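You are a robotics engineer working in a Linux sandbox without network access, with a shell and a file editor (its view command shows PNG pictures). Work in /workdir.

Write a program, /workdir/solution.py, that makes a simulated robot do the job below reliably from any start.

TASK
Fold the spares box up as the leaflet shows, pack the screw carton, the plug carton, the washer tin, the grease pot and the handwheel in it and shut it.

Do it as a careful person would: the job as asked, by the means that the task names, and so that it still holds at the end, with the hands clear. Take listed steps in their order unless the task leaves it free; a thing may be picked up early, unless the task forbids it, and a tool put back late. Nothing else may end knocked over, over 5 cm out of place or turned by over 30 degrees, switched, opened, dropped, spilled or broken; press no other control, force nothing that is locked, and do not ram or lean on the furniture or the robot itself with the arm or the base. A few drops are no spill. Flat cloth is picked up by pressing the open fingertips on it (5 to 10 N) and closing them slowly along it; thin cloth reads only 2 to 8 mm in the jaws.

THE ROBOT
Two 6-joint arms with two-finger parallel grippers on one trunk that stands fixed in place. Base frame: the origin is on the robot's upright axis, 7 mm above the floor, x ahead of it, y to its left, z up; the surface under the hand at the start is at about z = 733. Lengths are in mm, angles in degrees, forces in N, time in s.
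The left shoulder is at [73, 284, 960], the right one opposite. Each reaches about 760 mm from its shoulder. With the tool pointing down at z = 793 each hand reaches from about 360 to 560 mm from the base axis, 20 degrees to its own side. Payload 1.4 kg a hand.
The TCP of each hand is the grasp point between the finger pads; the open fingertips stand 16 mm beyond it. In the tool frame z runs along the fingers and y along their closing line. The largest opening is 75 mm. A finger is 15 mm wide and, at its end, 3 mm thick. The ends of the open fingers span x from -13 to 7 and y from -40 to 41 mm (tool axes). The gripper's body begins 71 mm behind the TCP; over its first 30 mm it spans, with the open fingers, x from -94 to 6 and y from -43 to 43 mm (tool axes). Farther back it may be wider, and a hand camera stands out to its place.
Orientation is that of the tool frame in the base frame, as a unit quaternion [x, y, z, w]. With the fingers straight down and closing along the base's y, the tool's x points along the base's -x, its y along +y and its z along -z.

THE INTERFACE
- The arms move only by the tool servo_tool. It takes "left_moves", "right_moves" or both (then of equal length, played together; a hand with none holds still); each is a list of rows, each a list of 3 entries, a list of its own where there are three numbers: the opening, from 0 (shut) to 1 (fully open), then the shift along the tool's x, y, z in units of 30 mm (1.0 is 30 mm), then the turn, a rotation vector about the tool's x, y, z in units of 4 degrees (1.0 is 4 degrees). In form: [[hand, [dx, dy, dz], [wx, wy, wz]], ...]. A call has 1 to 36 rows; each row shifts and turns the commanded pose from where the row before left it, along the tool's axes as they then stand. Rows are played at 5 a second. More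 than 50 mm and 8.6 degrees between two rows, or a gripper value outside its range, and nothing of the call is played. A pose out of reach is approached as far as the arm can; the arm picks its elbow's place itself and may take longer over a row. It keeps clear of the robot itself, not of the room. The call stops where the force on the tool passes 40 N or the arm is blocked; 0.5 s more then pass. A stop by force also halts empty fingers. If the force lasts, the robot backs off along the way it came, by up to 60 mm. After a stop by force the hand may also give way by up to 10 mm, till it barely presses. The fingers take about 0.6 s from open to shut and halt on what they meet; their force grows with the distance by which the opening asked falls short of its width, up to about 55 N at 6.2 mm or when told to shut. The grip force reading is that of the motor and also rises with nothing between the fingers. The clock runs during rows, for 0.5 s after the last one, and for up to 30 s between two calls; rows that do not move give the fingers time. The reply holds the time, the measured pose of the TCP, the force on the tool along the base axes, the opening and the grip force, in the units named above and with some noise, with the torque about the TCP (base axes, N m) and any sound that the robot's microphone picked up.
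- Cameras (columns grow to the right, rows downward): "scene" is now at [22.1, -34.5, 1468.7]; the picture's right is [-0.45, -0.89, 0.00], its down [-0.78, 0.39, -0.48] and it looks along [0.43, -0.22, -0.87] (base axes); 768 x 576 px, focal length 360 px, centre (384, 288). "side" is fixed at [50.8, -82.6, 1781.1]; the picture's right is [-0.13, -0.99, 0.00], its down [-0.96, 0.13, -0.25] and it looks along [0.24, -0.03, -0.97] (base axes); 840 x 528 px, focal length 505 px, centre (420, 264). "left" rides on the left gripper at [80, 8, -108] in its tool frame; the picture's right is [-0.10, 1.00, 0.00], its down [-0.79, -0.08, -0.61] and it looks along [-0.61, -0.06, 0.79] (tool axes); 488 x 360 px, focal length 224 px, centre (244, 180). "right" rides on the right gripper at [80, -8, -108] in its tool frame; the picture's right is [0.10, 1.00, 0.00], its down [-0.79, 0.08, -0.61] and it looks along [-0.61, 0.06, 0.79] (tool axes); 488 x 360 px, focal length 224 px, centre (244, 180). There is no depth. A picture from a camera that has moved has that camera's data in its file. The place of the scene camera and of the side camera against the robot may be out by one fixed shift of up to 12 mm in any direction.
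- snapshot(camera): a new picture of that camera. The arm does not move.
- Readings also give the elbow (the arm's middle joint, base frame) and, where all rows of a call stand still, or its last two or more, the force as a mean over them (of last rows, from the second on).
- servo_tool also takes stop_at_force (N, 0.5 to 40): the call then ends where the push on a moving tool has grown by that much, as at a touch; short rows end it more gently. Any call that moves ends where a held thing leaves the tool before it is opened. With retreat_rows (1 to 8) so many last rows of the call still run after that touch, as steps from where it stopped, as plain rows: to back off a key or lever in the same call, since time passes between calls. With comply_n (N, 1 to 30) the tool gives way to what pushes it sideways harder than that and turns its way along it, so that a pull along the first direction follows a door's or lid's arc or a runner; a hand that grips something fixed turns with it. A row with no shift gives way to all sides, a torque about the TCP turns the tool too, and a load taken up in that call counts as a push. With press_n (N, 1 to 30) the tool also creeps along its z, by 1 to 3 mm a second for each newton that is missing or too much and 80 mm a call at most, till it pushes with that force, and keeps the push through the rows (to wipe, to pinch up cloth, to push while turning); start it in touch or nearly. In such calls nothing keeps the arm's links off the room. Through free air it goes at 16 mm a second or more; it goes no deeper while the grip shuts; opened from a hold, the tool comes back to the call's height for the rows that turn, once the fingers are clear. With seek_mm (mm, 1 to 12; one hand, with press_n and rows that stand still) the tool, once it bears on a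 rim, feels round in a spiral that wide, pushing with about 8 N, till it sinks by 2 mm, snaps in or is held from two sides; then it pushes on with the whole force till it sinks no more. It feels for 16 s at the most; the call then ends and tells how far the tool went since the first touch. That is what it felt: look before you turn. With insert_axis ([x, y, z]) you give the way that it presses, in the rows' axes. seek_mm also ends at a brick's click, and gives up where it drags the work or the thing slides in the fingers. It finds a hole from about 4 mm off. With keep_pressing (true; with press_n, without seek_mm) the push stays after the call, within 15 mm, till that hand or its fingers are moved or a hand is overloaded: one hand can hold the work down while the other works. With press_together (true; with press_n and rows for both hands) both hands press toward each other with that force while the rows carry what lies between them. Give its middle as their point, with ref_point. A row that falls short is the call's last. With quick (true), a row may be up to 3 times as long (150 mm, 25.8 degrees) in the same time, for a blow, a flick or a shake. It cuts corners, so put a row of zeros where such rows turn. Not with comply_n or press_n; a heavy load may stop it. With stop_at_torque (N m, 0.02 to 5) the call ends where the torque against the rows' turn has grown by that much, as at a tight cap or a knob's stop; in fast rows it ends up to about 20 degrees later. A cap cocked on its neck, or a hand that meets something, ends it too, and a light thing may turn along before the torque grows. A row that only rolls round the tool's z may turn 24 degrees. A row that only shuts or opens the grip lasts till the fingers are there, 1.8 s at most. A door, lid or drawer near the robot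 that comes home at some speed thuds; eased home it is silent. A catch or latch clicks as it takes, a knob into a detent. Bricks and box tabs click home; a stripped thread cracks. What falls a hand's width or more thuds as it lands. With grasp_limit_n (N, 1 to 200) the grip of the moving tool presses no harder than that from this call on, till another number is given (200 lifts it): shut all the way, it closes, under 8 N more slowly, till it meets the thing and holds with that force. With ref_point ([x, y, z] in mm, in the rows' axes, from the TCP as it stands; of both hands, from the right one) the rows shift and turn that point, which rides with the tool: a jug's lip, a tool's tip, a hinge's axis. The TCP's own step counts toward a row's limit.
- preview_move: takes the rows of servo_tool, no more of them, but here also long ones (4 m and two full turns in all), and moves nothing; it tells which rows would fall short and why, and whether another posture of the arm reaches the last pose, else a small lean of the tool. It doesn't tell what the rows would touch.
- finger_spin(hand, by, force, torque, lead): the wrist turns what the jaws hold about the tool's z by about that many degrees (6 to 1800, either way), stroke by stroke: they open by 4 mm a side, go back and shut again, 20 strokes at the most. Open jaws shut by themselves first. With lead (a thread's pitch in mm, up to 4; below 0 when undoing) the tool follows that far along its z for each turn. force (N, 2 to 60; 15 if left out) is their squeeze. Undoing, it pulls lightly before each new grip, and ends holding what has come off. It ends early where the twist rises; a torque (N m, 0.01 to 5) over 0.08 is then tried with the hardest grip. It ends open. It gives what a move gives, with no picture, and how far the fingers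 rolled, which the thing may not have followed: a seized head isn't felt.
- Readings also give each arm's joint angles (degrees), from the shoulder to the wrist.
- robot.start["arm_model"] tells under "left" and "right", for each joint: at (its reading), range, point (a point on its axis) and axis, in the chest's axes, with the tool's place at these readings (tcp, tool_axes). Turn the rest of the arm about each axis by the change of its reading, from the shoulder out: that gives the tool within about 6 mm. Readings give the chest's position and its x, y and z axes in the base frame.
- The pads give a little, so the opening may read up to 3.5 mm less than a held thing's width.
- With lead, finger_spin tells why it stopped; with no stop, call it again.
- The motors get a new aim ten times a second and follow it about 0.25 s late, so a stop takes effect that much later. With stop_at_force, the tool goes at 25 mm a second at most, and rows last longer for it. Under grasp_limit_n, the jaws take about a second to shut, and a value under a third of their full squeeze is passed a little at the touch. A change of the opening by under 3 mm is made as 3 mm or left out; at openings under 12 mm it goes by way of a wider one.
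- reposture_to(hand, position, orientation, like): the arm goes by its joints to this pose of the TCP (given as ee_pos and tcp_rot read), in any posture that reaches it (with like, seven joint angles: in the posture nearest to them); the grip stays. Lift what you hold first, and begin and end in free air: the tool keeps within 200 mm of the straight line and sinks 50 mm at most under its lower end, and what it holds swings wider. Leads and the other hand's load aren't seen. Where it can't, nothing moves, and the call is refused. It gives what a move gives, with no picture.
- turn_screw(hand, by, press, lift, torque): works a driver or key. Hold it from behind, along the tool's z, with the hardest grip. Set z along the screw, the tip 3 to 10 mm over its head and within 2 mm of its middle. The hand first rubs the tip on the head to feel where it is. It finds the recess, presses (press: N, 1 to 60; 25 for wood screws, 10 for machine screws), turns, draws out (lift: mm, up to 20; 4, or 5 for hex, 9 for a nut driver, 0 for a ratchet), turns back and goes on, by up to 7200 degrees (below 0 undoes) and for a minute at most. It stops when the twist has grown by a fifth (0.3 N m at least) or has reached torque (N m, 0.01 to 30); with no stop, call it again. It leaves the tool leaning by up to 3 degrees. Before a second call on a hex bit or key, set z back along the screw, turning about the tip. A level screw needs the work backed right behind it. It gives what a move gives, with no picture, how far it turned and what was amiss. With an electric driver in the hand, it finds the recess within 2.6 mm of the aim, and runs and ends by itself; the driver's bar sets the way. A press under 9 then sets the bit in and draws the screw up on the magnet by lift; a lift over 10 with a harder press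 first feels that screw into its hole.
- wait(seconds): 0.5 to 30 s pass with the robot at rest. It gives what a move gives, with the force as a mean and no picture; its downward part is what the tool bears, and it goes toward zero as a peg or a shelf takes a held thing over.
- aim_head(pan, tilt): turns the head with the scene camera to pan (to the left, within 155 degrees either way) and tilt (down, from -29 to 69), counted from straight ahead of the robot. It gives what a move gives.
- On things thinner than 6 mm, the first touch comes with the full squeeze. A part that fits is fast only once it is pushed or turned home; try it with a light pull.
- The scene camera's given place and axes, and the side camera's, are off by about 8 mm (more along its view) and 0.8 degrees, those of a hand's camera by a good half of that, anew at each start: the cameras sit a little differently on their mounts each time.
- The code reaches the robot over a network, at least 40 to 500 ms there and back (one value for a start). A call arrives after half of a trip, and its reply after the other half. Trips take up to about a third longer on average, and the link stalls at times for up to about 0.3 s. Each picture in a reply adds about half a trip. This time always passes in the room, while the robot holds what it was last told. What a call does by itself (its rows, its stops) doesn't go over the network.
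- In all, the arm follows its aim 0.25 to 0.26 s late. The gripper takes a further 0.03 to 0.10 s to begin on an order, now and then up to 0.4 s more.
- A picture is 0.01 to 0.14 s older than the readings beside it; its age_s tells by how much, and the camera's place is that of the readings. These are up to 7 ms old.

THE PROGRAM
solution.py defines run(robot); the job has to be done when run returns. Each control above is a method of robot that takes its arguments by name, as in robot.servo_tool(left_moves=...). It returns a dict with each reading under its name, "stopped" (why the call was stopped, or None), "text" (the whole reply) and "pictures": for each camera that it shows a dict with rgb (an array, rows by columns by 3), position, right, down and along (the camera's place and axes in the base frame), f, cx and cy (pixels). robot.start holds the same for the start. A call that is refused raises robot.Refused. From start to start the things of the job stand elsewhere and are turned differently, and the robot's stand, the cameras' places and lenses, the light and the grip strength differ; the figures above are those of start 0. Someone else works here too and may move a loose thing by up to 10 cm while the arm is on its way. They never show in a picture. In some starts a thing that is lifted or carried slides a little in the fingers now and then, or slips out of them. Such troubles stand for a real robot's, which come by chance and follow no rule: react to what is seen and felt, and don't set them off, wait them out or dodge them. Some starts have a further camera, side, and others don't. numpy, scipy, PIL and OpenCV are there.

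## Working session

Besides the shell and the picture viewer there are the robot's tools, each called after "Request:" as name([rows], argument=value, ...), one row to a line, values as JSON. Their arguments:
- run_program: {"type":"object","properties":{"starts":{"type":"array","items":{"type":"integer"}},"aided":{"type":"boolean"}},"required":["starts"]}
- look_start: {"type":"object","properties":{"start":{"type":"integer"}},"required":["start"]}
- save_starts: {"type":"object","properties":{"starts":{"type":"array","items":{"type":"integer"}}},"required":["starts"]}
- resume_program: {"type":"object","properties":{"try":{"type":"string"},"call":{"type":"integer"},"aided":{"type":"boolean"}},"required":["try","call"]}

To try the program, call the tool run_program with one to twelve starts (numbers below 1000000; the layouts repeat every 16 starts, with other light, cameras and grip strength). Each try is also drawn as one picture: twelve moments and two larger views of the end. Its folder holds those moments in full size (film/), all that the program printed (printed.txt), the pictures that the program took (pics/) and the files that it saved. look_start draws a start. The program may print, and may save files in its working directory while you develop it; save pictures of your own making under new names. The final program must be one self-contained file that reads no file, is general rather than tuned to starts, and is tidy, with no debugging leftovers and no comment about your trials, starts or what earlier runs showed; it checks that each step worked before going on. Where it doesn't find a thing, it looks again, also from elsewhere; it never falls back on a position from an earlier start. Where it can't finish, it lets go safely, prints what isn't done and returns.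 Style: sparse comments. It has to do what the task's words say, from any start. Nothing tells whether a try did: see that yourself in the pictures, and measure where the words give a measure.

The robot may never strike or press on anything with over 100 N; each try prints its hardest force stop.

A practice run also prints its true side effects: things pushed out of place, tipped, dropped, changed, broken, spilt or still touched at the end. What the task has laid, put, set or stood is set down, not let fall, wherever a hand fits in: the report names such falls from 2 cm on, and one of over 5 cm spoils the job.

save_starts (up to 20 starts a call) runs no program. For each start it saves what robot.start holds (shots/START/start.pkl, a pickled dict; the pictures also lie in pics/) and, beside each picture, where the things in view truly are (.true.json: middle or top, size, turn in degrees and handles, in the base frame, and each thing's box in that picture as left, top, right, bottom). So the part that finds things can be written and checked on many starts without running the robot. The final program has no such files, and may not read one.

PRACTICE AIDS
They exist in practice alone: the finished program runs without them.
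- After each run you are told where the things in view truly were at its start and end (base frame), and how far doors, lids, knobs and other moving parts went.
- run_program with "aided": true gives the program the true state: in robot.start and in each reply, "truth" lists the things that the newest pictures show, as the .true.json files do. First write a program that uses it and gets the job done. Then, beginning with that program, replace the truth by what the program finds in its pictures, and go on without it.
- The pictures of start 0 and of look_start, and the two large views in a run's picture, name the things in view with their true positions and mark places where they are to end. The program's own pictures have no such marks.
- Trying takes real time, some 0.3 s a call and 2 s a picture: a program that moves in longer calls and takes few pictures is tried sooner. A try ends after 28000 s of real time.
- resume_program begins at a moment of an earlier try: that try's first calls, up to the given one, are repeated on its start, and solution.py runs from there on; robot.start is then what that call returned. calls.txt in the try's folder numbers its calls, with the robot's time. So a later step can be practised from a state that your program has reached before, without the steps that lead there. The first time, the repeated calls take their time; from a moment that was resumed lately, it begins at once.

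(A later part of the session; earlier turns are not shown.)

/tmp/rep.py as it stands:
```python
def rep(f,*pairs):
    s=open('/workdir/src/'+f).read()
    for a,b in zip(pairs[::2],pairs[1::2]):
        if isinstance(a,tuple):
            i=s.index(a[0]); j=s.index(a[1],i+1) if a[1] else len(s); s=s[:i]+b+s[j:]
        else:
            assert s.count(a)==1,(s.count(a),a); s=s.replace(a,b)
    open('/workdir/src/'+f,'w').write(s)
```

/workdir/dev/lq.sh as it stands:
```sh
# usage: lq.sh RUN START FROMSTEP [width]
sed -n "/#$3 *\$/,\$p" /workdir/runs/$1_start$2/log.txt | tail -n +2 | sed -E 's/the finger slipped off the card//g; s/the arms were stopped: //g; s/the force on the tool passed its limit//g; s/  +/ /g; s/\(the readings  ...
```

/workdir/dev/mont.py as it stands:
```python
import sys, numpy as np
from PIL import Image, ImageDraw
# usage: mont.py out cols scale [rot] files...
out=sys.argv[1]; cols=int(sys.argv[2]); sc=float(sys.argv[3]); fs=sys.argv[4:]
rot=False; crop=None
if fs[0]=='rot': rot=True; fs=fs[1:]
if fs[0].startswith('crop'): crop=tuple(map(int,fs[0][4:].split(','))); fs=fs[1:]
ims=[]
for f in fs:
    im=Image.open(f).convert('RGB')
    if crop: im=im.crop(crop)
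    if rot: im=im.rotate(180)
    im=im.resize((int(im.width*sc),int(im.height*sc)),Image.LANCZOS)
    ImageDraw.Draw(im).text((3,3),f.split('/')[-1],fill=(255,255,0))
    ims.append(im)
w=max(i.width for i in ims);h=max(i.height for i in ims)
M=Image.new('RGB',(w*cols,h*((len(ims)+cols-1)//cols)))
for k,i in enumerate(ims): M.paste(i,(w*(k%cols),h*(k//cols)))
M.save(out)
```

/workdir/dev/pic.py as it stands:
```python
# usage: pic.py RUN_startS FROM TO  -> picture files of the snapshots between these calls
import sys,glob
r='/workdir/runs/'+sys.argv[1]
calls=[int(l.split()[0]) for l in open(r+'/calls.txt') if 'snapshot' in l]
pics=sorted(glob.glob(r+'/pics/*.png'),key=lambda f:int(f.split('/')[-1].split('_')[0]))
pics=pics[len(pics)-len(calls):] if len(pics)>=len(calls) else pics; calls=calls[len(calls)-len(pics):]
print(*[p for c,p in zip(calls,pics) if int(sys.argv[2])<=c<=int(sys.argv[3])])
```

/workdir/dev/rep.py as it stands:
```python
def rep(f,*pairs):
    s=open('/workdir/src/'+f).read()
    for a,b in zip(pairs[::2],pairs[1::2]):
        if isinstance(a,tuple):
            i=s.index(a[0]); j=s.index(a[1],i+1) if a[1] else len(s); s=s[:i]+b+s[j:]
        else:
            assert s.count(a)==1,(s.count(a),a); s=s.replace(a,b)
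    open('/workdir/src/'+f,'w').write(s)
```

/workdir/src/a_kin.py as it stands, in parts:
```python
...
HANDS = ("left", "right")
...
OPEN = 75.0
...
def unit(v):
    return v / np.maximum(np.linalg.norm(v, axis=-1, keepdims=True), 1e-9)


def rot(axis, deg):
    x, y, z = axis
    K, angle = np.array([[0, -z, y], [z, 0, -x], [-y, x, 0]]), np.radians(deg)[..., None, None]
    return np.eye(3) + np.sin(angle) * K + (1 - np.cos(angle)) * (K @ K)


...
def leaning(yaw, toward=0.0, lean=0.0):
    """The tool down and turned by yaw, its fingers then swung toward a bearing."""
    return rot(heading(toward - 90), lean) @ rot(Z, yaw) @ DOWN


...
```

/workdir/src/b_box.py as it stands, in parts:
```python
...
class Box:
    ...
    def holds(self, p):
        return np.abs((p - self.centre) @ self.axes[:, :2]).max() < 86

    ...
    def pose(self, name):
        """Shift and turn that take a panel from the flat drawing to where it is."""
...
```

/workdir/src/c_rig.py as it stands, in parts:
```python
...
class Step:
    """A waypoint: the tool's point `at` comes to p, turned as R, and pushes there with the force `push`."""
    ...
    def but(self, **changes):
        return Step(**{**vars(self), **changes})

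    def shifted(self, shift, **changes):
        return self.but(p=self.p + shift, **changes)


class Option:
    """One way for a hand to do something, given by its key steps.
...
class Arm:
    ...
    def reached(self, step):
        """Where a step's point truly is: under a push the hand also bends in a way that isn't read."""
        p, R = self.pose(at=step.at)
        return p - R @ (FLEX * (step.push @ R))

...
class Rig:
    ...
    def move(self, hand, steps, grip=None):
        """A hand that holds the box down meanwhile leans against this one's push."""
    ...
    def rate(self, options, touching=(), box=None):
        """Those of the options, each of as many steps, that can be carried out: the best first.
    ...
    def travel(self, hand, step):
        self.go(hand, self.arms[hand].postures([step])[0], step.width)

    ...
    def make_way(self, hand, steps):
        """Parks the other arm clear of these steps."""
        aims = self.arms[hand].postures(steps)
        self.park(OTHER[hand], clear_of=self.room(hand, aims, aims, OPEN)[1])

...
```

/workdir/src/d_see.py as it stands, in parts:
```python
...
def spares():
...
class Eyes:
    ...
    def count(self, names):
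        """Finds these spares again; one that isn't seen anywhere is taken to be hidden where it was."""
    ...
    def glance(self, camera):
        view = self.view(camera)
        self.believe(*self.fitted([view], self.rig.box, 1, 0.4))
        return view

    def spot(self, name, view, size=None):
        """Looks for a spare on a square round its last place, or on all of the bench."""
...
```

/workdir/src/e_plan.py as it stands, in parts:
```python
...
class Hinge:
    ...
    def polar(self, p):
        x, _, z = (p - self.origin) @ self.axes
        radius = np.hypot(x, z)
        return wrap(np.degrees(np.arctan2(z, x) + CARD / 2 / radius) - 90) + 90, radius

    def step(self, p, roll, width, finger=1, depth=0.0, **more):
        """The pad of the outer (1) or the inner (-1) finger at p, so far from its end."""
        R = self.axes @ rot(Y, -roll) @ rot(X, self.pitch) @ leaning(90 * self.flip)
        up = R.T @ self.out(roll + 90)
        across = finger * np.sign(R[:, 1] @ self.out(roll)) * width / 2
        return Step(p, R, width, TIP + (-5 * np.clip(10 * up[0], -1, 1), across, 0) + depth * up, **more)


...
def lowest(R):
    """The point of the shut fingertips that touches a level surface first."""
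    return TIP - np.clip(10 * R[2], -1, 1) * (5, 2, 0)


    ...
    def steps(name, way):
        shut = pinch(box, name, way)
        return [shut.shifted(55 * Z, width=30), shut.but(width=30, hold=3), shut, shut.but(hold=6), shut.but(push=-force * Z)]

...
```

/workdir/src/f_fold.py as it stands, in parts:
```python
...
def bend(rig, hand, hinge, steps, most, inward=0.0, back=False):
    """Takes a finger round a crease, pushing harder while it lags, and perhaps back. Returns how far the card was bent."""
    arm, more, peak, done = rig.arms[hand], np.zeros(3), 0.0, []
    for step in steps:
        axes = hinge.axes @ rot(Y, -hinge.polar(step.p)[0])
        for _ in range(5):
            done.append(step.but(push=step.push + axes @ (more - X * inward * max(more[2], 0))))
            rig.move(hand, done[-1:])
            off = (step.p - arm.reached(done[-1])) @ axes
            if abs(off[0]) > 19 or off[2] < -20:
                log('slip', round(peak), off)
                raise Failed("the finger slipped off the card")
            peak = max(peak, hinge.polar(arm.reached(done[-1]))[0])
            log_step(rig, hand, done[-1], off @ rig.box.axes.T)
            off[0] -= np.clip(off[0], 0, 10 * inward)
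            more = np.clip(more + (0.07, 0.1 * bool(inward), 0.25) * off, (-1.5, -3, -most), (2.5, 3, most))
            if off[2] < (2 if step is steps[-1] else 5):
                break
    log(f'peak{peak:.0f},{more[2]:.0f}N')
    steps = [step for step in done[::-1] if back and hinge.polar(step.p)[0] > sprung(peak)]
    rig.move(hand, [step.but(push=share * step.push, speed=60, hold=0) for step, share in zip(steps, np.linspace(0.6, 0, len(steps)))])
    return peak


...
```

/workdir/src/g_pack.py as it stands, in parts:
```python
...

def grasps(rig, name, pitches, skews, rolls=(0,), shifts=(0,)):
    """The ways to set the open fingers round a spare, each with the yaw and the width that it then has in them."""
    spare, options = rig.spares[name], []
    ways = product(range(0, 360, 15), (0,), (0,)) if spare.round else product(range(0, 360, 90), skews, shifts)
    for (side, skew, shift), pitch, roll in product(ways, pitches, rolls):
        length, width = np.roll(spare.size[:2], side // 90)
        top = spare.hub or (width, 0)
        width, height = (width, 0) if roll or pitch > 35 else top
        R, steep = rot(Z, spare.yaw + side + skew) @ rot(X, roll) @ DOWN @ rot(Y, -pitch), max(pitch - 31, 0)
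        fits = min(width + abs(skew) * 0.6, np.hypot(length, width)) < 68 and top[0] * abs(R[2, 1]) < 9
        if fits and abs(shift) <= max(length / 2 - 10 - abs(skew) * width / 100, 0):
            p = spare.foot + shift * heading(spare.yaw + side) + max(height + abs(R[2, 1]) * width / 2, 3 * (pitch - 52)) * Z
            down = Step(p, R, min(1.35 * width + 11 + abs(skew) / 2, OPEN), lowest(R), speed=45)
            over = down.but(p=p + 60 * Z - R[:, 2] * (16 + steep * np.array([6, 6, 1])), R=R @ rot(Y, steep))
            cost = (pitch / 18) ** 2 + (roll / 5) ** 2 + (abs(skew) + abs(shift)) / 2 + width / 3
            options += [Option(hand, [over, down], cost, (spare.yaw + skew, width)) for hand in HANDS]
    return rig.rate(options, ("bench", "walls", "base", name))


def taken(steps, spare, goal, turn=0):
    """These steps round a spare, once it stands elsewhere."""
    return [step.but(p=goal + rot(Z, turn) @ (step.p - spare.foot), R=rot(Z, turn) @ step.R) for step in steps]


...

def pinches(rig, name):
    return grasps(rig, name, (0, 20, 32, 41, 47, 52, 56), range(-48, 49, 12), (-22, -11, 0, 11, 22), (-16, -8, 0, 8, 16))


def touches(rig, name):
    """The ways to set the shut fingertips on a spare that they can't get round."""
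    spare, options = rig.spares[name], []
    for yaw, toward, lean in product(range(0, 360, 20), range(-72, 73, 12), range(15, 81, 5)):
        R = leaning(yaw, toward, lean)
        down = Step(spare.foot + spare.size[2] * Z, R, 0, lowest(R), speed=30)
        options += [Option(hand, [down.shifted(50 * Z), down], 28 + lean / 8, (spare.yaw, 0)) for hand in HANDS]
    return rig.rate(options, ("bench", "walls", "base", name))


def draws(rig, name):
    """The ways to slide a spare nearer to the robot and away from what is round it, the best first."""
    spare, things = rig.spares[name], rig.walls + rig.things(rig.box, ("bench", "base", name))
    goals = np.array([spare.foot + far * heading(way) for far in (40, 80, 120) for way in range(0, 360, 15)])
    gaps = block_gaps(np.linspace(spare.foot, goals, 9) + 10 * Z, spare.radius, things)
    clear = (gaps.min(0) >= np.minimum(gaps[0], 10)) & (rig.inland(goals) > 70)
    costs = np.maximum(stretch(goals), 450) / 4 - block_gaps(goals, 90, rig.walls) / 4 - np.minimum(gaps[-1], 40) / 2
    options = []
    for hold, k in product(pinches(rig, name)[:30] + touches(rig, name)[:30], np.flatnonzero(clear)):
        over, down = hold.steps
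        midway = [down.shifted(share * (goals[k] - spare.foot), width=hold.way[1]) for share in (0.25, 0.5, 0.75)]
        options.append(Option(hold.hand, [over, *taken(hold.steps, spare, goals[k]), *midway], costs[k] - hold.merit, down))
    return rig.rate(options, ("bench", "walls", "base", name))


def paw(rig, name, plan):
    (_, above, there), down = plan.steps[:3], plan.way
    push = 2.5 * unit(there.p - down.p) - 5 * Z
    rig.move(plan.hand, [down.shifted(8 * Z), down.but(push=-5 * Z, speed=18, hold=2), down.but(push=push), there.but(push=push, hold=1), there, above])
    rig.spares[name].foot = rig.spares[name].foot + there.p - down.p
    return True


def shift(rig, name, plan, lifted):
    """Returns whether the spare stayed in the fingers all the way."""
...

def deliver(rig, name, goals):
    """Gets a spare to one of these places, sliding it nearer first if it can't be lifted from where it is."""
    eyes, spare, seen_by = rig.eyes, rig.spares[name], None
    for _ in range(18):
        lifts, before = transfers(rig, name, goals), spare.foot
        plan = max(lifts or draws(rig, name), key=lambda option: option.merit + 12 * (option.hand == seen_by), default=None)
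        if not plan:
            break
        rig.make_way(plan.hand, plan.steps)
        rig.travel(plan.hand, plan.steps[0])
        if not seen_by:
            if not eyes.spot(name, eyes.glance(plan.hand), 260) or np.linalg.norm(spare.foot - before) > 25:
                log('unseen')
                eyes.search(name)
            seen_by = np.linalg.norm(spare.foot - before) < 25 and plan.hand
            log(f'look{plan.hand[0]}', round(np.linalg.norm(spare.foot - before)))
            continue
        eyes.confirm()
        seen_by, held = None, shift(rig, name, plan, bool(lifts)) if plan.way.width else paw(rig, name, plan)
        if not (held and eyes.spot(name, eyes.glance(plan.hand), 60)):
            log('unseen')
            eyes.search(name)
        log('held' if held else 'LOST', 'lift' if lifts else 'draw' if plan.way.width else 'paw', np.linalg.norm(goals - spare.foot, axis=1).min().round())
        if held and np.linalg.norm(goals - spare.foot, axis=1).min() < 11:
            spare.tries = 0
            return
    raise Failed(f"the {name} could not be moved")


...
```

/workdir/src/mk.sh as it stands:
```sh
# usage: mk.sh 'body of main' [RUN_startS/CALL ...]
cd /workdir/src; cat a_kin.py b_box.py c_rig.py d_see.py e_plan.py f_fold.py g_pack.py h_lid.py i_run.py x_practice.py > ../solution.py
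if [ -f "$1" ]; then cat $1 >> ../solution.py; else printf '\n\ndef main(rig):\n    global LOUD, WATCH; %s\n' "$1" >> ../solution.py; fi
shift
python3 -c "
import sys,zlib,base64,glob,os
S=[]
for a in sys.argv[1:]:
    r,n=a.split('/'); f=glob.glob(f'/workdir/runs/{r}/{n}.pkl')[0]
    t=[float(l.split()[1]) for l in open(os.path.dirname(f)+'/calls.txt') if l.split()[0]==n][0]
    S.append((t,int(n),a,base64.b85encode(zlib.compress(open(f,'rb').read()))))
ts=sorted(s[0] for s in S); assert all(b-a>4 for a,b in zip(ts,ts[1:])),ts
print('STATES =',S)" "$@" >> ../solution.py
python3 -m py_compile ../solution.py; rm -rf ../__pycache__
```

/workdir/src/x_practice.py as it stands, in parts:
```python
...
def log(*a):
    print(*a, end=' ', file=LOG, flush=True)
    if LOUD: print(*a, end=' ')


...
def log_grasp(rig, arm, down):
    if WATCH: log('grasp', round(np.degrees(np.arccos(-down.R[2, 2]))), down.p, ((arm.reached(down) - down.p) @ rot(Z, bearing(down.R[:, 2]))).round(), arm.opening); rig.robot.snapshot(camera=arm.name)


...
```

Request:
resume_program(try="145_start46", call=722, aided=true)

```text
start 46: the program ran to its end; ended at 1610 s after 68 calls; force stops 0; side effects: none; picture: runs/147_start46/film.png
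truly, at the start (base frame, mm): spares box middle [344.0, 95.0, 749.0], turned 30.0 degrees; screw carton middle [582.0, -260.0, 759.0], turned -131.0 degrees; spares box inside top [344.0, 96.0, 751.0], turned 30.0 degrees; plug carton middle [658.0, 85.0, 759.0], turned 91.0 degrees; washer tin middle [559.0, -90.0, 758.0], turned 14.0 degrees; grease pot middle [501.0, -149.0, 760.0], turned -111.0 degrees; handwheel middle [724.0, -137.0, 760.0], turned 79.0 degrees; spares box back wall middle [287.0, 196.0, 749.0], turned to -0.0 degrees (shut 90.0, open 0.0); spares box left side middle [235.0, 32.0, 749.0], turned to 0.0 degrees (shut 90.0, open 0.0); spares box left back ear middle [178.0, 133.0, 749.0], turned to 0.0 degrees (shut 90.0, open 0.0); spares box front wall middle [402.0, -6.0, 749.0], turned to -0.0 degrees (shut 90.0, open 0.0); spares box right side middle [454.0, 157.0, 749.0], turned to 0.0 degrees (shut 90.0, open 0.0); spares box left front ear middle [293.0, -70.0, 749.0], turned to -0.0 degrees (shut 90.0, open 0.0); spares box wall top middle [416.0, -31.0, 749.0], turned to -0.0 degrees (shut 90.0, open 0.0); spares box right back ear middle [397.0, 257.0, 749.0], turned to 0.0 degrees (shut 90.0, open 0.0); spares box inner wall middle [429.0, -55.0, 749.0], turned to 0.0 degrees (shut 90.0, open 0.0)
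truly, at the end (base frame, mm): spares box middle [385.0, 10.0, 749.0], turned 25.0 degrees; screw carton middle [430.0, -2.0, 762.0], turned 175.0 degrees; spares box inside top [384.0, 11.0, 751.0], turned 25.0 degrees; plug carton middle [358.0, -36.0, 762.0], turned 25.0 degrees; washer tin middle [415.0, 67.0, 761.0], turned 69.0 degrees; grease pot middle [357.0, 56.0, 763.0], turned -86.0 degrees; handwheel middle [318.0, 22.0, 763.0], turned 159.0 degrees; spares box lid flap middle [244.0, 312.0, 749.0], turned to 0.0 degrees (shut 90.0, open 0.0); spares box lid middle [289.0, 216.0, 749.0], turned to -0.0 degrees (shut 90.0, open 0.0); spares box right lid wing middle [392.0, 268.0, 749.0], turned to 0.0 degrees (shut 90.0, open 0.0); leaflet middle [498.0, 337.0, 895.0], turned -50.0 degrees; spares box left lid wing middle [182.0, 170.0, 749.0], turned to 0.2 degrees (shut 90.0, open 0.0); spares box back wall middle [335.0, 115.0, 749.0], turned to 0.0 degrees (shut 90.0, open 0.0); spares box left front ear middle [357.0, -101.0, 774.0], turned to 89.6 degrees (shut 90.0, open 0.0); spares box right back ear middle [414.0, 121.0, 774.0], turned to 89.3 degrees (shut 90.0, open 0.0); spares box left back ear middle [280.0, 59.0, 774.0], turned to 88.4 degrees (shut 90.0, open 0.0)
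truly, parts that move: spares box back wall turns from 90 (shut) to 0 (open) degrees: -0 at the start, -0.2 to 1.3 on the way, 0 at the end; spares box left side turns from 90 (shut) to 0 (open) degrees: 0 at the start, 0 to 151.1 on the way, 90.1 at the end; spares box left back ear turns from 90 (shut) to 0 (open) degrees: 0 at the start, -43.3 to 157.5 on the way, 88.4 at the end; spares box front wall turns from 90 (shut) to 0 (open) degrees: -0 at the start, -5.9 to 90.6 on the way, 89.5 at the end; spares box right side turns from 90 (shut) to 0 (open) degrees: 0 at the start, 0 to 147.1 on the way, 90.2 at the end; spares box left front ear turns from 90 (shut) to 0 (open) degrees: -0 at the start, -43.4 to 157.3 on the way, 89.6 at the end; spares box wall top turns from 90 (shut) to 0 (open) degrees: -0 at the start, -0.3 to 98.4 on the way, 79.9 at the end; spares box right back ear turns from 90 (shut) to 0 (open) degrees: 0 at the start, -28.5 to 159.5 on the way, 89.3 at the end
#7 
896s <p@722> | plug carton plan-33 l   lookr 8 DRIFT left [-0.1 -2.5  4.6 -1.6  0.5  0.4] unseen [736 LEAFLET 8] LOST draw 332.0 lookl 2 held draw 314.0 lookl 0 held draw 293.0 lookr 10 held draw 224.0 lookr 4 held lift 1.0 
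END <end@790>
```

```bash
cd /workdir/dev; python3 - <<'E'
from rep import rep
rep('g_pack.py',
"lifts or draws(rig, name, pinches) or draws(rig, name, touches), key","lifts or draws(rig, name), key",
"def draws(rig, name, holds):","def draws(rig, name):",
"holds(rig, name)[:30]","pinches(rig, name)[:30] + touches(rig, name)[:30]",
"down], lean / 8, (spare.yaw, 0))","down], 28 + lean / 8, (spare.yaw, 0))")
E
sed -i 's/d=draws(rig,name,pinches) or draws(rig,name,touches);/d=draws(rig,name);/' P.py
cat > /tmp/m.py <<'E'


def main(rig):
    global LOUD, pinches
    LOUD = True; pinches = lambda *a: []
    rig.eyes.count(rig.spares)
    for name, spare in rig.spares.items():
        for k in range(2):
            plan = (draws(rig, name) or [None])[0]
            if not plan: break
            rig.make_way(plan.hand, plan.steps); rig.travel(plan.hand, plan.steps[0])
            if not k: log('\n', name, rig.eyes.spot(name, rig.eyes.glance(plan.hand), 260))
        if not plan: log('noplan', name); continue
        a = np.array(rig.robot.T[name]['centre']); paw(rig, name, plan)
        log(rig.eyes.spot(name, rig.eyes.glance(plan.hand), 60)); rig.eyes.count([name])
        log(plan.hand, round(plan.merit), round(np.degrees(np.arccos(-plan.way.R[2, 2]))), (plan.steps[2].p - plan.way.p)[:2], np.array(rig.robot.T[name]['centre']) - a)
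E
cd ../src; sh mk.sh /tmp/m.py 145_start46/588
```

```text
(no output)
```

Request:
resume_program(try="145_start46", call=588, aided=true)

```text
start 46: the program ran to its end; ended at 1338 s after 56 calls; force stops 0; side effects: none; picture: runs/148_start46/film.png
truly, at the start (base frame, mm): spares box middle [344.0, 95.0, 749.0], turned 30.0 degrees; screw carton middle [582.0, -260.0, 759.0], turned -131.0 degrees; spares box inside top [344.0, 96.0, 751.0], turned 30.0 degrees; plug carton middle [658.0, 85.0, 759.0], turned 91.0 degrees; washer tin middle [559.0, -90.0, 758.0], turned 14.0 degrees; grease pot middle [501.0, -149.0, 760.0], turned -111.0 degrees; handwheel middle [724.0, -137.0, 760.0], turned 79.0 degrees; spares box back wall middle [287.0, 196.0, 749.0], turned to -0.0 degrees (shut 90.0, open 0.0); spares box left side middle [235.0, 32.0, 749.0], turned to 0.0 degrees (shut 90.0, open 0.0); spares box left back ear middle [178.0, 133.0, 749.0], turned to 0.0 degrees (shut 90.0, open 0.0); spares box front wall middle [402.0, -6.0, 749.0], turned to -0.0 degrees (shut 90.0, open 0.0); spares box right side middle [454.0, 157.0, 749.0], turned to 0.0 degrees (shut 90.0, open 0.0); spares box left front ear middle [293.0, -70.0, 749.0], turned to -0.0 degrees (shut 90.0, open 0.0); spares box wall top middle [416.0, -31.0, 749.0], turned to -0.0 degrees (shut 90.0, open 0.0); spares box right back ear middle [397.0, 257.0, 749.0], turned to 0.0 degrees (shut 90.0, open 0.0); spares box inner wall middle [429.0, -55.0, 749.0], turned to 0.0 degrees (shut 90.0, open 0.0)
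truly, at the end (base frame, mm): spares box middle [328.0, 19.0, 749.0], turned 15.0 degrees; screw carton middle [507.0, -239.0, 759.0], turned -131.0 degrees; spares box inside top [328.0, 21.0, 751.0], turned 15.0 degrees; plug carton middle [578.0, 3.0, 759.0], turned 97.0 degrees; washer tin middle [481.0, -85.0, 758.0], turned 14.0 degrees; grease pot middle [466.0, -170.0, 760.0], turned -110.0 degrees; handwheel middle [603.0, -133.0, 760.0], turned 80.0 degrees; spares box lid flap middle [242.0, 342.0, 749.0], turned to 0.0 degrees (shut 90.0, open 0.0); spares box lid middle [270.0, 239.0, 749.0], turned to 0.0 degrees (shut 90.0, open 0.0); spares box left lid wing middle [156.0, 212.0, 749.0], turned to 0.1 degrees (shut 90.0, open 0.0); spares box right lid wing middle [381.0, 272.0, 749.0], turned to 0.0 degrees (shut 90.0, open 0.0); leaflet middle [493.0, 331.0, 895.0], turned -51.0 degrees; spares box back wall middle [298.0, 132.0, 749.0], turned to -0.0 degrees (shut 90.0, open 0.0); spares box left back ear middle [234.0, 86.0, 774.0], turned to 88.5 degrees (shut 90.0, open 0.0); spares box right back ear middle [377.0, 124.0, 774.0], turned to 89.3 degrees (shut 90.0, open 0.0); spares box left front ear middle [281.0, -85.0, 774.0], turned to 89.6 degrees (shut 90.0, open 0.0)
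truly, parts that move: spares box back wall turns from 90 (shut) to 0 (open) degrees: -0 at the start, -0.2 to 1.3 on the way, -0 at the end; spares box left side turns from 90 (shut) to 0 (open) degrees: 0 at the start, 0 to 151.1 on the way, 90.1 at the end; spares box left back ear turns from 90 (shut) to 0 (open) degrees: 0 at the start, -43.3 to 157.5 on the way, 88.5 at the end; spares box front wall turns from 90 (shut) to 0 (open) degrees: -0 at the start, -5.9 to 90.6 on the way, 89.5 at the end; spares box right side turns from 90 (shut) to 0 (open) degrees: 0 at the start, 0 to 147.1 on the way, 90.2 at the end; spares box left front ear turns from 90 (shut) to 0 (open) degrees: -0 at the start, -43.4 to 157.3 on the way, 89.6 at the end; spares box wall top turns from 90 (shut) to 0 (open) degrees: -0 at the start, -0.3 to 98.4 on the way, 79.9 at the end; spares box right back ear turns from 90 (shut) to 0 (open) degrees: 0 at the start, -28.5 to 159.5 on the way, 89.3 at the end

 screw carton True True right -112 20 [-77.3  20.7] [-75.  21.   0.] 
 plug carton True True left -159 50 [-84.9 -84.9] [-80. -82.   0.] 
 washer tin True True right -116 15 [-80.   0.] [-78.   5.   0.] 
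 grease pot True True right -105 15 [-34.6 -20. ] [-35. -21.   0.] 
 handwheel True True right -136 50 [-120.    0.] [-121.    4.    0.]
```

```bash
cd /workdir/dev; python3 - <<'E'
from rep import rep
rep('g_pack.py',
("def grasps(","def taken("),
'''def grasps(rig, name, pitches):
    """The ways to set the open fingers round a spare, each with the yaw and the width that it then has in them."""
    spare, options = rig.spares[name], []
    ways = product(range(0, 360, 15), (0,)) if spare.round else product(range(0, 360, 90), (-12, 0, 12))
    for (side, skew), pitch in product(ways, pitches):
        width, height = spare.hub if spare.hub and pitch < 35 else (np.roll(spare.size[:2], side // 90)[1], 0)
        if width + abs(skew) * 0.6 < 68:
            p, R, steep = spare.foot + height * Z, leaning(spare.yaw + side + skew) @ rot(Y, -pitch), max(pitch - 31, 0)
            down = Step(p, R, min(1.35 * width + 11 + abs(skew) / 2, OPEN), lowest(R), speed=45)
            over = down.but(p=p + 60 * Z - R[:, 2] * (16 + steep * np.array([6, 6, 1])), R=R @ rot(Y, steep))
            options += [Option(hand, [over, down], (pitch / 18) ** 2 + abs(skew) / 2 + width / 3, (spare.yaw + skew, width)) for hand in HANDS]
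    return rig.rate(options, ("bench", "walls", "base", name))


''',
("def pinches(","def touches("),"",
"The ways to set the shut fingertips on a spare that they can't get round.","The ways to set the shut fingertips on top of a spare.",
"down], 28 + lean / 8, (spare.yaw, 0))","down], lean / 8)",
("    options = []\n    for hold, k","def paw("),
'''    options = []
    for touch, k in product(touches(rig, name)[:40], np.flatnonzero(clear)):
        over, down = touch.steps
        midway = [down.shifted(share * (goals[k] - spare.foot)) for share in (0.25, 0.5, 0.75)]
        options.append(Option(touch.hand, [over, *taken(touch.steps, spare, goals[k]), *midway], costs[k] - touch.merit, down))
    return rig.rate(options, ("bench", "walls", "base", name))


''',
("def paw(","def deliver("),
'''def draw(rig, plan):
    (_, above, there), down = plan.steps[:3], plan.way
    push = 2.5 * unit(there.p - down.p) - 5 * Z
    rig.move(plan.hand, [down.shifted(8 * Z), down.but(push=-5 * Z, speed=18, hold=2), down.but(push=push), there.but(push=push, hold=1), there, above])
    return True


def carry(rig, plan):
    """Returns whether the spare stayed in the fingers all the way. If the arm is stopped, the spare is put back."""
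    arm, (over, above, there), down = rig.arms[plan.hand], plan.steps, plan.way
    rig.move(arm.name, [down.shifted(8 * Z), down.but(speed=18)])
    down = down.but(push=np.clip(0.15 * (down.p - arm.reached(down)), -2, 2) - 2 * Z)
    rig.move(arm.name, [down, down.but(width=0, hold=7)], 30 if down.width < 50 else 14)
    log_grasp(rig, arm, down)
    clear = over
    try:
        for leg in [over], [above.but(speed=110)], [there.shifted(8 * Z), there.but(push=-1.5 * Z, speed=18, hold=1)]:
            if arm.opening > 10:
                rig.move(arm.name, [step.but(width=0) for step in leg])
                clear = over if leg[0] is over else above
    except Failed:
        rig.move(arm.name, [step.but(width=0) for step in (clear, over, down)])
        raise
    held, (p, R) = arm.opening > 10, arm.pose(arm.aim, down.at)
    rig.move(arm.name, [clear.but(p=p, R=R, hold=4), clear])
    return held


''',
"None, shift(rig, name, plan, bool(lifts)) if plan.way.width else paw(rig, name, plan)\n","None, (carry if lifts else draw)(rig, plan)\n        spare.foot = spare.foot + held * (plan.steps[2].p - plan.way.p)\n",
"'lift' if lifts else 'draw' if plan.way.width else 'paw'","'lift' if lifts else 'draw'")
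E
sh lq.sh 145 41 8 420 | head -5;  grep -o "lbe[0-9/]*\|rbe[0-9/]*\|#[0-9]*" ../runs/145_start41/log.txt | tr '\n' ' ' | cut -c1-400; F=$(python3 pic.py 145_start41 1170 1199); echo $F; sed -n 1172,1186p ../runs/145_start41/calls.txt | tr '\n' ';'; cat ../src/b_box.py | sed -n 1,60p
```

```text
<lf@832> place -inf->-53 500,-200,30 slid r 7 7 plan-59 l (-55, -1, 20) -0,245 slip 0 [ 76.4 20.2 -27.6] FAILED g 1/-5/-4 => [-3 -1] 0 fw90/93 wt80/84 lf1/-4 lbe69/87 rbe78/88 
<lf@871> place -70->-53 580,-220,42 slid r 11 11 plan-52 l (0, -1, 9) -55,245 slip 4 [ 15.9 1.4 -24.2] FAILED g 50/48/49 => [-4 -1] 0 wt80/84 lf50/49 lbe69/87 rbe78/88 
<lf@911> place -49->-49 580,-200,44 plan-49 l (-55, -1, 20) 0,245 peak122,-3N g 64/65/65 peak130,-4N g 72/74/74 g 72/72/72 => [-3 -1] -1 wt80/84 lf72/72 lbe69/87 rbe78/88 #9 
<rlw@966> place -150->-16 580,-100,83 slid r 6 6 plan-12 l (15, -1, -9) -50,243 peak47,1N peak172,2N g 90/90/90 peak164,-2N g 96/95/96 g 96/95/95 => [-2 1] -1 lbe69/87 rlw96/95 rbe78/88 #10 
<llw@1052> place -150->-31 580,0,83 slid r 7 7 plan-36 r (20, 1, 9) 50,243 peak55,2N peak168,-3N g 87/89/88 peak169,-4N g 94/93/93 g 94/92/92 => [-3 -1] -1 llw94/92 lbe69/87 rbe78/88 #11 
#0 #1 #2 #3 lbe lbe89/87 #4 rbe rbe89/88 #5 rbe69/88 lbe69/87 rbe78/88 lbe69/87 rbe78/88 lbe69/87 rbe78/88 lbe69/87 rbe78/88 #6 lbe69/87 rbe78/88 #7 #8 lbe69/87 rbe78/88 lbe69/87 rbe78/88 lbe69/87 rbe78/88 #9 lbe69/87 rbe78/88 #10 lbe69/87 rbe78/88 #11 lbe69/87 rbe78/88 #12 lbe74/87 rbe79/88 #13 lbe104/87 rbe104/88 lbe103/85 rbe103/85 lbe103/85 rbe103/85 lbe103/85 rbe103/85 lbe103/85 rbe103/85 lbe
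/workdir/runs/145_start41/pics/1212_scene.png /workdir/runs/145_start41/pics/1215_scene.png /workdir/runs/145_start41/pics/1217_left.png /workdir/runs/145_start41/pics/1221_scene.png /workdir/runs/145_start41/pics/1223_right.png /workdir/runs/145_start41/pics/1230_scene.png /workdir/runs/145_start41/pics/1233_left.png /workdir/runs/145_start41/pics/1237_right.png
1172 2545.3 s wait;1173 2545.4 s snapshot;1174 2550.1 s servo_tool;1175 2551.3 s wait;1176 2551.4 s snapshot;1177 2552.7 s wait;1178 2552.8 s snapshot;1179 2557.1 s servo_tool;1180 2559.2 s servo_tool;1181 2560.4 s wait;1182 2560.5 s snapshot;1183 2561.8 s wait;1184 2562.0 s snapshot;1185 2570.1 s servo_tool;1186 2577.6 s servo_tool;
# ---------------------------------------------------------------- the box

CARD, FLUTE = 3.0, 7.7


def blank_panels():
    """For each panel: its parent, a point of its crease, the way out from the parent and its outline when flat."""
    def band(*right_half):
        half = np.reshape(right_half, (-1, 2))
        return np.vstack([half, half[::-1] * (-1, 1)])

    panels = {
        "base": (None, (0, 0), 0, band(101.5, -91.5, 101.5, 91.5)),
        "front wall": ("base", (0, -91.5), -90, band(101.5, -91.5, 101.5, -140.8)),
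        "wall top": ("front wall", (0, -140.8), -90, band(97, -140.8, 97, -147.4)),
        "inner wall": ("wall top", (0, -147.4), -90, band(97, -147.4, 97, -192, 72, -192, 72, -195, 38, -195, 38, -192)),
        "back wall": ("base", (0, 91.5), 90, band(101.5, 91.5, 101.5, 140.5)),
        "lid": ("back wall", (0, 140.5), 90, band(96.5, 140.5, 96.5, 314.5)),
        "lid flap": ("lid", (0, 314.5), 90, band(92, 314.5, 80, 356.5)),
    }
    for name, s in (("left", -1), ("right", 1)):
        def mirrored(points, t=1):
            return [(s * x, t * y) for x, y in points]

        panels[name + " side"] = ("base", (101.5 * s, 0), 90 - 90 * s, mirrored([(101.5, -88), (150.5, -88), (150.5, 88), (101.5, 88)]))
        panels[name + " lid wing"] = ("lid", (96.5 * s, 228), 90 - 90 * s, mirrored(
            [(96.5, 146), (111, 155), (123, 167), (132, 180.5), (138, 194), (138, 295.5), (96.5, 309.5)]))
        for end, t in (("front", -1), ("back", 1)):
            panels[f"{name} {end} ear"] = (name + " side", (126.5 * s, 88 * t), 90 * t, mirrored(
                [(104, 88), (148.6, 88), (148.6, 127), (139, 146), (104, 146)], t))
    return {name: (parent, np.array([*at, CARD / 2]), way, np.c_[outline, np.full(len(outline), CARD / 2)])
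            for name, (parent, at, way, outline) in panels.items()}


PANELS = blank_panels()
SIDES = ("right side", "left side")
EARS = ("left front ear", "right front ear", "left back ear", "right back ear")
WINGS = ("right lid wing", "left lid wing")


def borne_by(names):
    """These panels and all that hang on them."""
    names = set(names)
    for name, (parent, *_) in PANELS.items():
        if parent in names:
            names.add(name)
    return names


class Box:
    """The place of the box and the angles of its creases. Its x points to the right side, its y to the back."""

    def __init__(self, centre, yaw, angles=None):
        self.centre, self.yaw, self.axes = np.array(centre, float), yaw, rot(Z, yaw)
        self.angles, self.poses = dict(angles or dict.fromkeys(PANELS, 0.0)), {"base": (self.centre, self.axes)}

    def moved(self, centre, yaw):
        return Box(centre, yaw, self.angles)
```

```bash
cd /workdir/dev; sh lq.sh 145 41 5 330 | head -7; echo; sh lq.sh 145 43 5 300 | head -6; for s in 32 33 39 40 42 45 47 37 46; do sh lq.sh 145 $s 5 200 | sed '/#6/q' | grep -v '#6' | sed "s/^/$s /"; done
```

```text
<wt@467> place -150->-57 320,60,47 slid l 113 113 FAILED the box has moved GLOST [36, 36, 40, 64, 51, 50, 35, 55, 41] g 1/-2/-1,0/3/4,0/0/1 => [-1 1] 0 wt0/4 iw0/1 rs82/87 rbe69/88 
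<wt@495> place -150->-45 320,60,40 Dr [508 LEAFLET 2] LOST 0 0.319 slid r 162 162 slid r 8 8 plan-36 r (0, 1, 9) 25,50 peak76,-2N g 4/-1/1,-0/3/4,0/0/1 => [ 0 -1] -1 wt-0/4 iw0/1 bw5/0 lbe69/87 rs81/87 rbe78/88 
<wt@557> plan-34 r (-20, 1, 9) 25,50 peak77,-2N g 6/0/-0,-0/11/11,0/3/3 => [-1 -1] -1 fw6/-0 wt-0/11 iw0/3 l-3/1 lfe88/92 lbe69/87 rs81/85 rbe78/88 
<wt@596> plan-35 r (-20, 1, 9) 25,50 peak70,-2N g 6/5/5,-0/7/7,0/-0/-1 => [-2 -0] -1 wt-0/7 iw0/-1 lfe88/92 lbe69/87 rbe78/88 
<wt@635> plan-29 r (-20, 1, 9) 25,50 peak84,-1N g 24/25/25,48/44/43,1/6/5 => [-1 1] -1 wt48/43 iw1/5 lbe69/87 rbe78/88 #6 
<wt@668> plan-25 r (20, 1, 10) 25,50 plan-4 l (0, -1, -10) plan-5 l (0, 1, 0) plan-26 r (20, 1, 10) 25,50 W 30.3 15.5 15.6 17.2 17.7 17.9 [717 click, click] 19.0 21.1 21.4 g 90/93/93,80/84/84,99/96/96 => [-0 -1] 0 fw90/93 wt80/84 iw99/96 lbe69/87 rbe78/88 #7 
<p@734> | washer tin place -150->-30 380,0,40 slid l 5 5 plan-28 r lookr 1 held lift 6.0 | screw carton plan-28 r lookr 1 held lift 2.0 | grease pot plan-28 r lookr 1 held lift 5.0 | plug carton plan-28 r lookr 1 held lift 6.0 | handwheel plan-28 r lookr 1 held draw 304.0 lookr 1 held lift 4.0 #8 

<wt@507> plan-35 r (-20, 1, 9) -0,50 peak79,-2N g 4/-3/-2,-0/14/15,0/1/1 => [-9 -8] 0 fw4/-2 wt-0/15 iw0/1 
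<wt@546> plan-36 r (-20, 1, 9) -0,50 peak68,-2N g 5/4/5,-0/5/6,0/-2/-2 => [-9 -7] 0 wt-0/6 iw0/-2 
<wt@585> plan-41 r (-20, 1, 9) 0,50 peak77,-2N g 6/2/4,-0/1/2,0/1/2 => [-8 -8] 0 wt-0/2 iw0/2 
<wt@624> place -150->-27 360,-20,35 slid l 4 4 plan-33 r (-20, 1, 9) -0,50 peak77,-2N g 6/7/7,-0/3/3,0/-2/-2 => [-9 -7] 0 wt-0/3 iw0/-2 
<wt@677> plan-25 r (0, 1, 20) 0,50 peak89,-2N g 25/28/28,49/40/40,1/8/8 => [-8 -7] 0 wt49/40 iw1/8 #6 
<wt@710> plan-24 r (0, 1, 0) 0,50 plan-4 l (0, -1, -10) plan-4 l (0, 1, 10) plan-25 r (0, 1, 0) -0,50 W 29.8 15.2 15.5 16.7 [755 click, click] 18.0 g 90/92/92,80/84/84,99/104/104 => [-9 -8] -1 wt80/84 iw99/104 #7 
33 <wt@468> place -150->-31 320,140,30 slid l 8 8 plan-25 r (-20, 1, 9) -25,50 peak81,-3N g 10/9/10,-0/-2/-2,0/3/3 => [10 -2] -1 wt-0/-2 iw0/3 rbe88/93 
45 <wt@491> place -150->-58 320,0,32 aside screw carton 1 lookr 1 held draw 368.0 FAILED the screw carton could not be moved Dl g -0/1/1,0/4/4,0/-4/-4 => [ 2 -1] 0 wt0/4 iw0/-4 
```

```bash
cd /workdir/src; sh mk.sh 'LOUD=True; WATCH=("front wall","wall top","inner wall"); raise_front(rig,"wall top"); rig.eyes.inspect(shapes("wall top"))' 145_start43/507
```

```text
(no output)
```

Request:
resume_program(try="145_start43", call=507, aided=true)

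```text
start 43: the program ran to its end; ended at 1132 s after 53 calls; force stops 0; side effects: none; picture: runs/149_start43/film.png
truly, at the start (base frame, mm): spares box middle [342.0, 38.0, 733.0], turned 48.0 degrees; screw carton middle [701.0, -262.0, 743.0], turned 152.0 degrees; spares box inside top [341.0, 39.0, 735.0], turned 48.0 degrees; plug carton middle [606.0, -92.0, 743.0], turned 147.0 degrees; washer tin middle [629.0, -209.0, 742.0], turned 35.0 degrees; grease pot middle [529.0, -179.0, 744.0], turned -19.0 degrees; handwheel middle [480.0, -241.0, 744.0], turned 17.0 degrees; spares box left front ear middle [345.0, -135.0, 733.0], turned to -0.0 degrees (shut 90.0, open 0.0); spares box back wall middle [256.0, 116.0, 733.0], turned to -0.0 degrees (shut 90.0, open 0.0); spares box left back ear middle [172.0, 22.0, 733.0], turned to 0.0 degrees (shut 90.0, open 0.0); spares box left side middle [258.0, -56.0, 733.0], turned to 0.0 degrees (shut 90.0, open 0.0); spares box inner wall middle [469.0, -77.0, 733.0], turned to 0.0 degrees (shut 90.0, open 0.0); spares box wall top middle [449.0, -59.0, 733.0], turned to -0.0 degrees (shut 90.0, open 0.0); spares box front wall middle [428.0, -40.0, 733.0], turned to -0.0 degrees (shut 90.0, open 0.0); spares box lid middle [173.0, 190.0, 733.0], turned to 0.0 degrees (shut 90.0, open 0.0); spares box right back ear middle [341.0, 209.0, 733.0], turned to 0.0 degrees (shut 90.0, open 0.0)
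truly, at the end (base frame, mm): spares box middle [349.0, -13.0, 733.0], turned 45.0 degrees; screw carton middle [701.0, -262.0, 743.0], turned 152.0 degrees; spares box inside top [348.0, -12.0, 735.0], turned 45.0 degrees; plug carton middle [606.0, -92.0, 743.0], turned 147.0 degrees; washer tin middle [629.0, -209.0, 742.0], turned 35.0 degrees; grease pot middle [529.0, -179.0, 744.0], turned -19.0 degrees; handwheel middle [480.0, -241.0, 744.0], turned 17.0 degrees; spares box right lid wing middle [267.0, 231.0, 733.0], turned to 0.1 degrees (shut 90.0, open 0.0); leaflet middle [485.0, 258.0, 879.0], turned -45.0 degrees; spares box lid flap middle [112.0, 222.0, 733.0], turned to 0.0 degrees (shut 90.0, open 0.0); spares box lid middle [188.0, 147.0, 733.0], turned to -0.0 degrees (shut 90.0, open 0.0); spares box left front ear middle [362.0, -127.0, 757.0], turned to 88.2 degrees (shut 90.0, open 0.0); spares box right back ear middle [339.0, 102.0, 759.0], turned to 90.3 degrees (shut 90.0, open 0.0); spares box left side middle [278.0, -85.0, 758.0], turned to 90.7 degrees (shut 90.0, open 0.0); spares box back wall middle [267.0, 68.0, 733.0], turned to 0.0 degrees (shut 90.0, open 0.0); spares box wall top middle [451.0, -115.0, 737.0], turned to -0.2 degrees (shut 90.0, open 0.0)
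truly, parts that move: spares box left front ear turns from 90 (shut) to 0 (open) degrees: -0 at the start, -44.7 to 156.2 on the way, 88.2 at the end; spares box back wall turns from 90 (shut) to 0 (open) degrees: -0 at the start, -0.2 to 4.1 on the way, 0 at the end; spares box left back ear turns from 90 (shut) to 0 (open) degrees: 0 at the start, -44.6 to 159.6 on the way, 90.1 at the end; spares box left side turns from 90 (shut) to 0 (open) degrees: 0 at the start, 0 to 151.4 on the way, 90.7 at the end; spares box inner wall turns from 90 (shut) to 0 (open) degrees: 0 at the start, -0.2 to 8.3 on the way, 0.2 at the end; spares box wall top turns from 90 (shut) to 0 (open) degrees: -0 at the start, -0.5 to 9.5 on the way, -0.2 at the end; spares box front wall turns from 90 (shut) to 0 (open) degrees: -0 at the start, -4 to 20.6 on the way, 4.2 at the end; spares box lid turns from 90 (shut) to 0 (open) degrees: 0 at the start, -0.1 to 0.2 on the way, -0 at the end
plan-35 r (-20, 1, 9) -0,50 
 [4.3, 2.1, 1.7] off [5. 4. 3.] P [-0.  8.  1.] [348.0, -13.0] 
 [8.6, 5.8, 5.0] off [ 5.  5. -1.] P [-0.  8.  2.] [348.0, -13.0] 
 [12.9, 8.9, 7.9] off [ 4.  4. -3.] P [-0.  8.  2.] [348.0, -13.0] 
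 [16.1, 9.5, 8.3] off [ 5.  4. -0.] P [-0.  6.  1.] [348.0, -13.0] 
 [20.6, 9.5, 8.3] off [4. 4. 1.] P [-0.  4.  1.] [348.0, -13.0] 
 [3.8, -0.5, -0.2] off [ 6.  1. -2.] P [-0.  2.  1.] [348.0, -13.0] 
 [3.8, -0.5, -0.2] off [ 4.  1. -4.] P [-0.  2.  1.] [348.0, -13.0] 
 [3.8, -0.5, -0.2] off [ 2.  2. -1.] P [-0.  1.  1.] [348.0, -13.0] 
 [3.8, -0.5, -0.2] off [ 2.  2. -2.] P [-0.  1.  1.] [348.0, -13.0] 
 [3.8, -0.5, -0.2] off [ 1.  1. -0.] P [0. 0. 1.] [348.0, -13.0] 
 [3.8, -0.5, None] off [-4. -0.  2.] P [ 0. -0.  2.] [348.0, -13.0] 
 [3.8, -0.5, -0.2] off [-3. -2. -2.] P [-0.  0.  1.] [348.0, -13.0] peak79,-3N g 4/2/3,-0/3/3,0/0/0
```

```bash
cd /workdir/dev; F=$(ls ../runs/149_start43/pics/*_right.png | tail -n +2| head -9); echo $F | tr ' ' '\n' | sed 's/.*\///' | tr '\n' ' '; python3 mont.py /workdir/v/a.png 3 1.1 rot $(ls ../runs/149_start43/pics/*_right.png | tail -n +2 | head -6)
```

```text
576_right.png 578_right.png 580_right.png 582_right.png 584_right.png 586_right.png 588_right.png 590_right.png 592_right.png 
```

View /workdir/v/a.png

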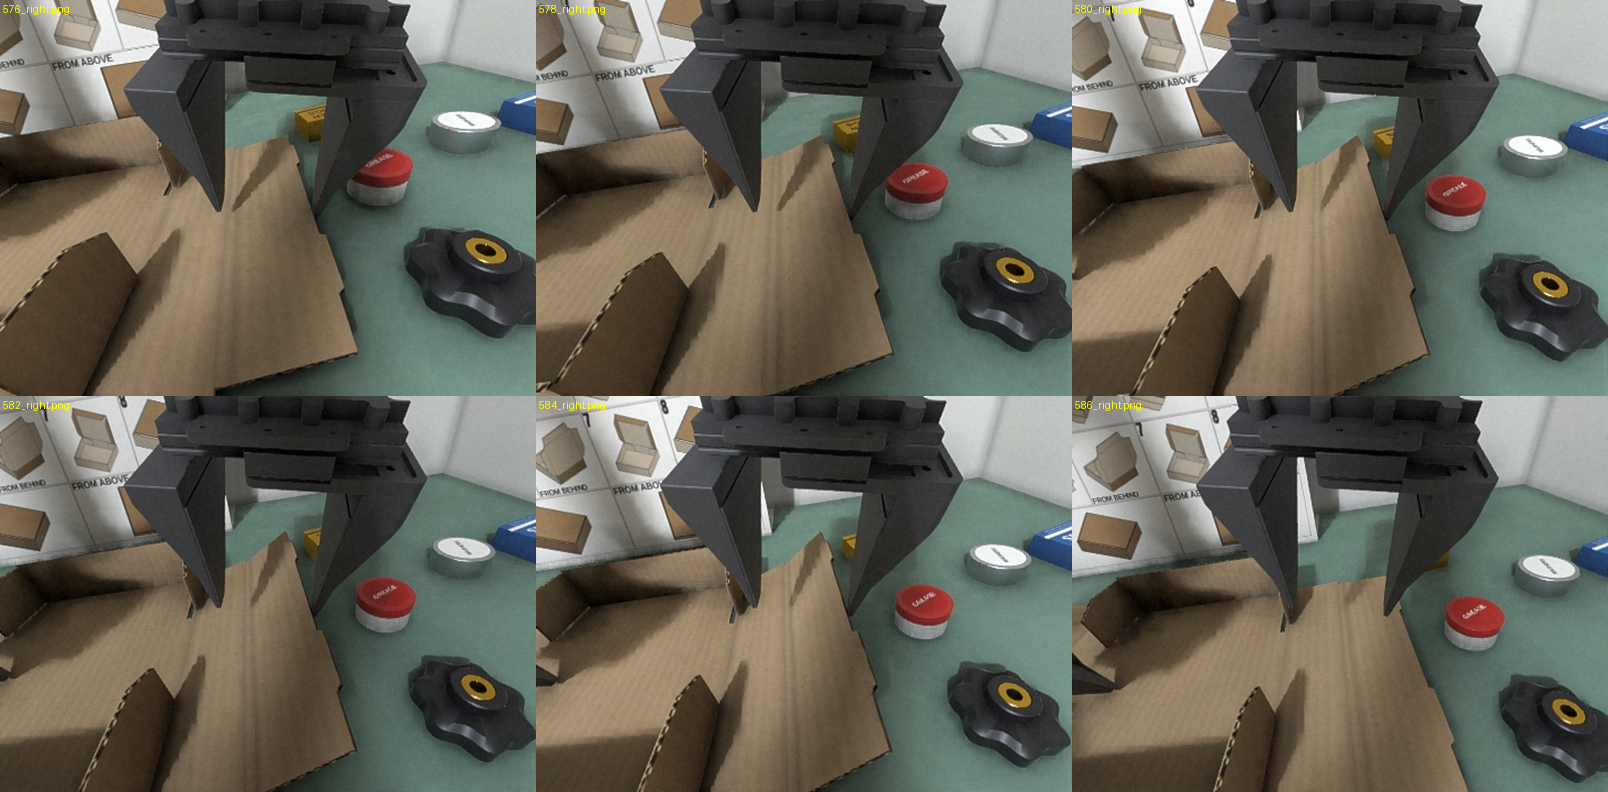

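```bash
cd /workdir/dev; python3 - <<'E'
from rep import rep
rep('f_fold.py',
"        axes = hinge.axes @ rot(Y, -hinge.polar(step.p)[0])\n","        angle = hinge.polar(step.p)[0]\n        axes, slack = hinge.axes @ rot(Y, -angle), 7 * (inward > 0 or angle < 65)\n",
"0, 10 * inward)","0, slack)")
E
cd ../src; sh mk.sh 'LOUD=True; WATCH=("front wall","wall top","inner wall"); raise_front(rig,"wall top"); rig.eyes.inspect(shapes("wall top"))' 145_start43/507; cd ../dev; F=$(python3 pic.py 145_start41 468 510 | tr ' ' '\n' | grep scene); echo $F | tr ' ' '\n' | sed 's/.*\///' | tr '\n' ' '; sed -n 468,510p ../runs/145_start41/calls.txt | awk '{printf "%s:%s ",$1,substr($4,1,2)}';  python3 mont.py /workdir/v/a.png 4 0.9 crop130,100,560,400 $F
```

```text
508_scene.png 511_scene.png 518_scene.png 521_scene.png 526_scene.png 536_scene.png 540_scene.png 547_scene.png 468:wa 469:sn 470:se 471:wa 472:sn 473:wa 474:sn 475:se 476:se 477:se 478:wa 479:sn 480:se 481:wa 482:sn 483:wa 484:sn 485:se 486:wa 487:sn 488:se 489:wa 490:sn 491:se 492:se 493:wa 494:sn 495:se 496:wa 497:sn 498:se 499:re 500:wa 501:sn 502:wa 503:sn 504:se 505:se 506:se 507:wa 508:sn 509:se 510:wa 
```

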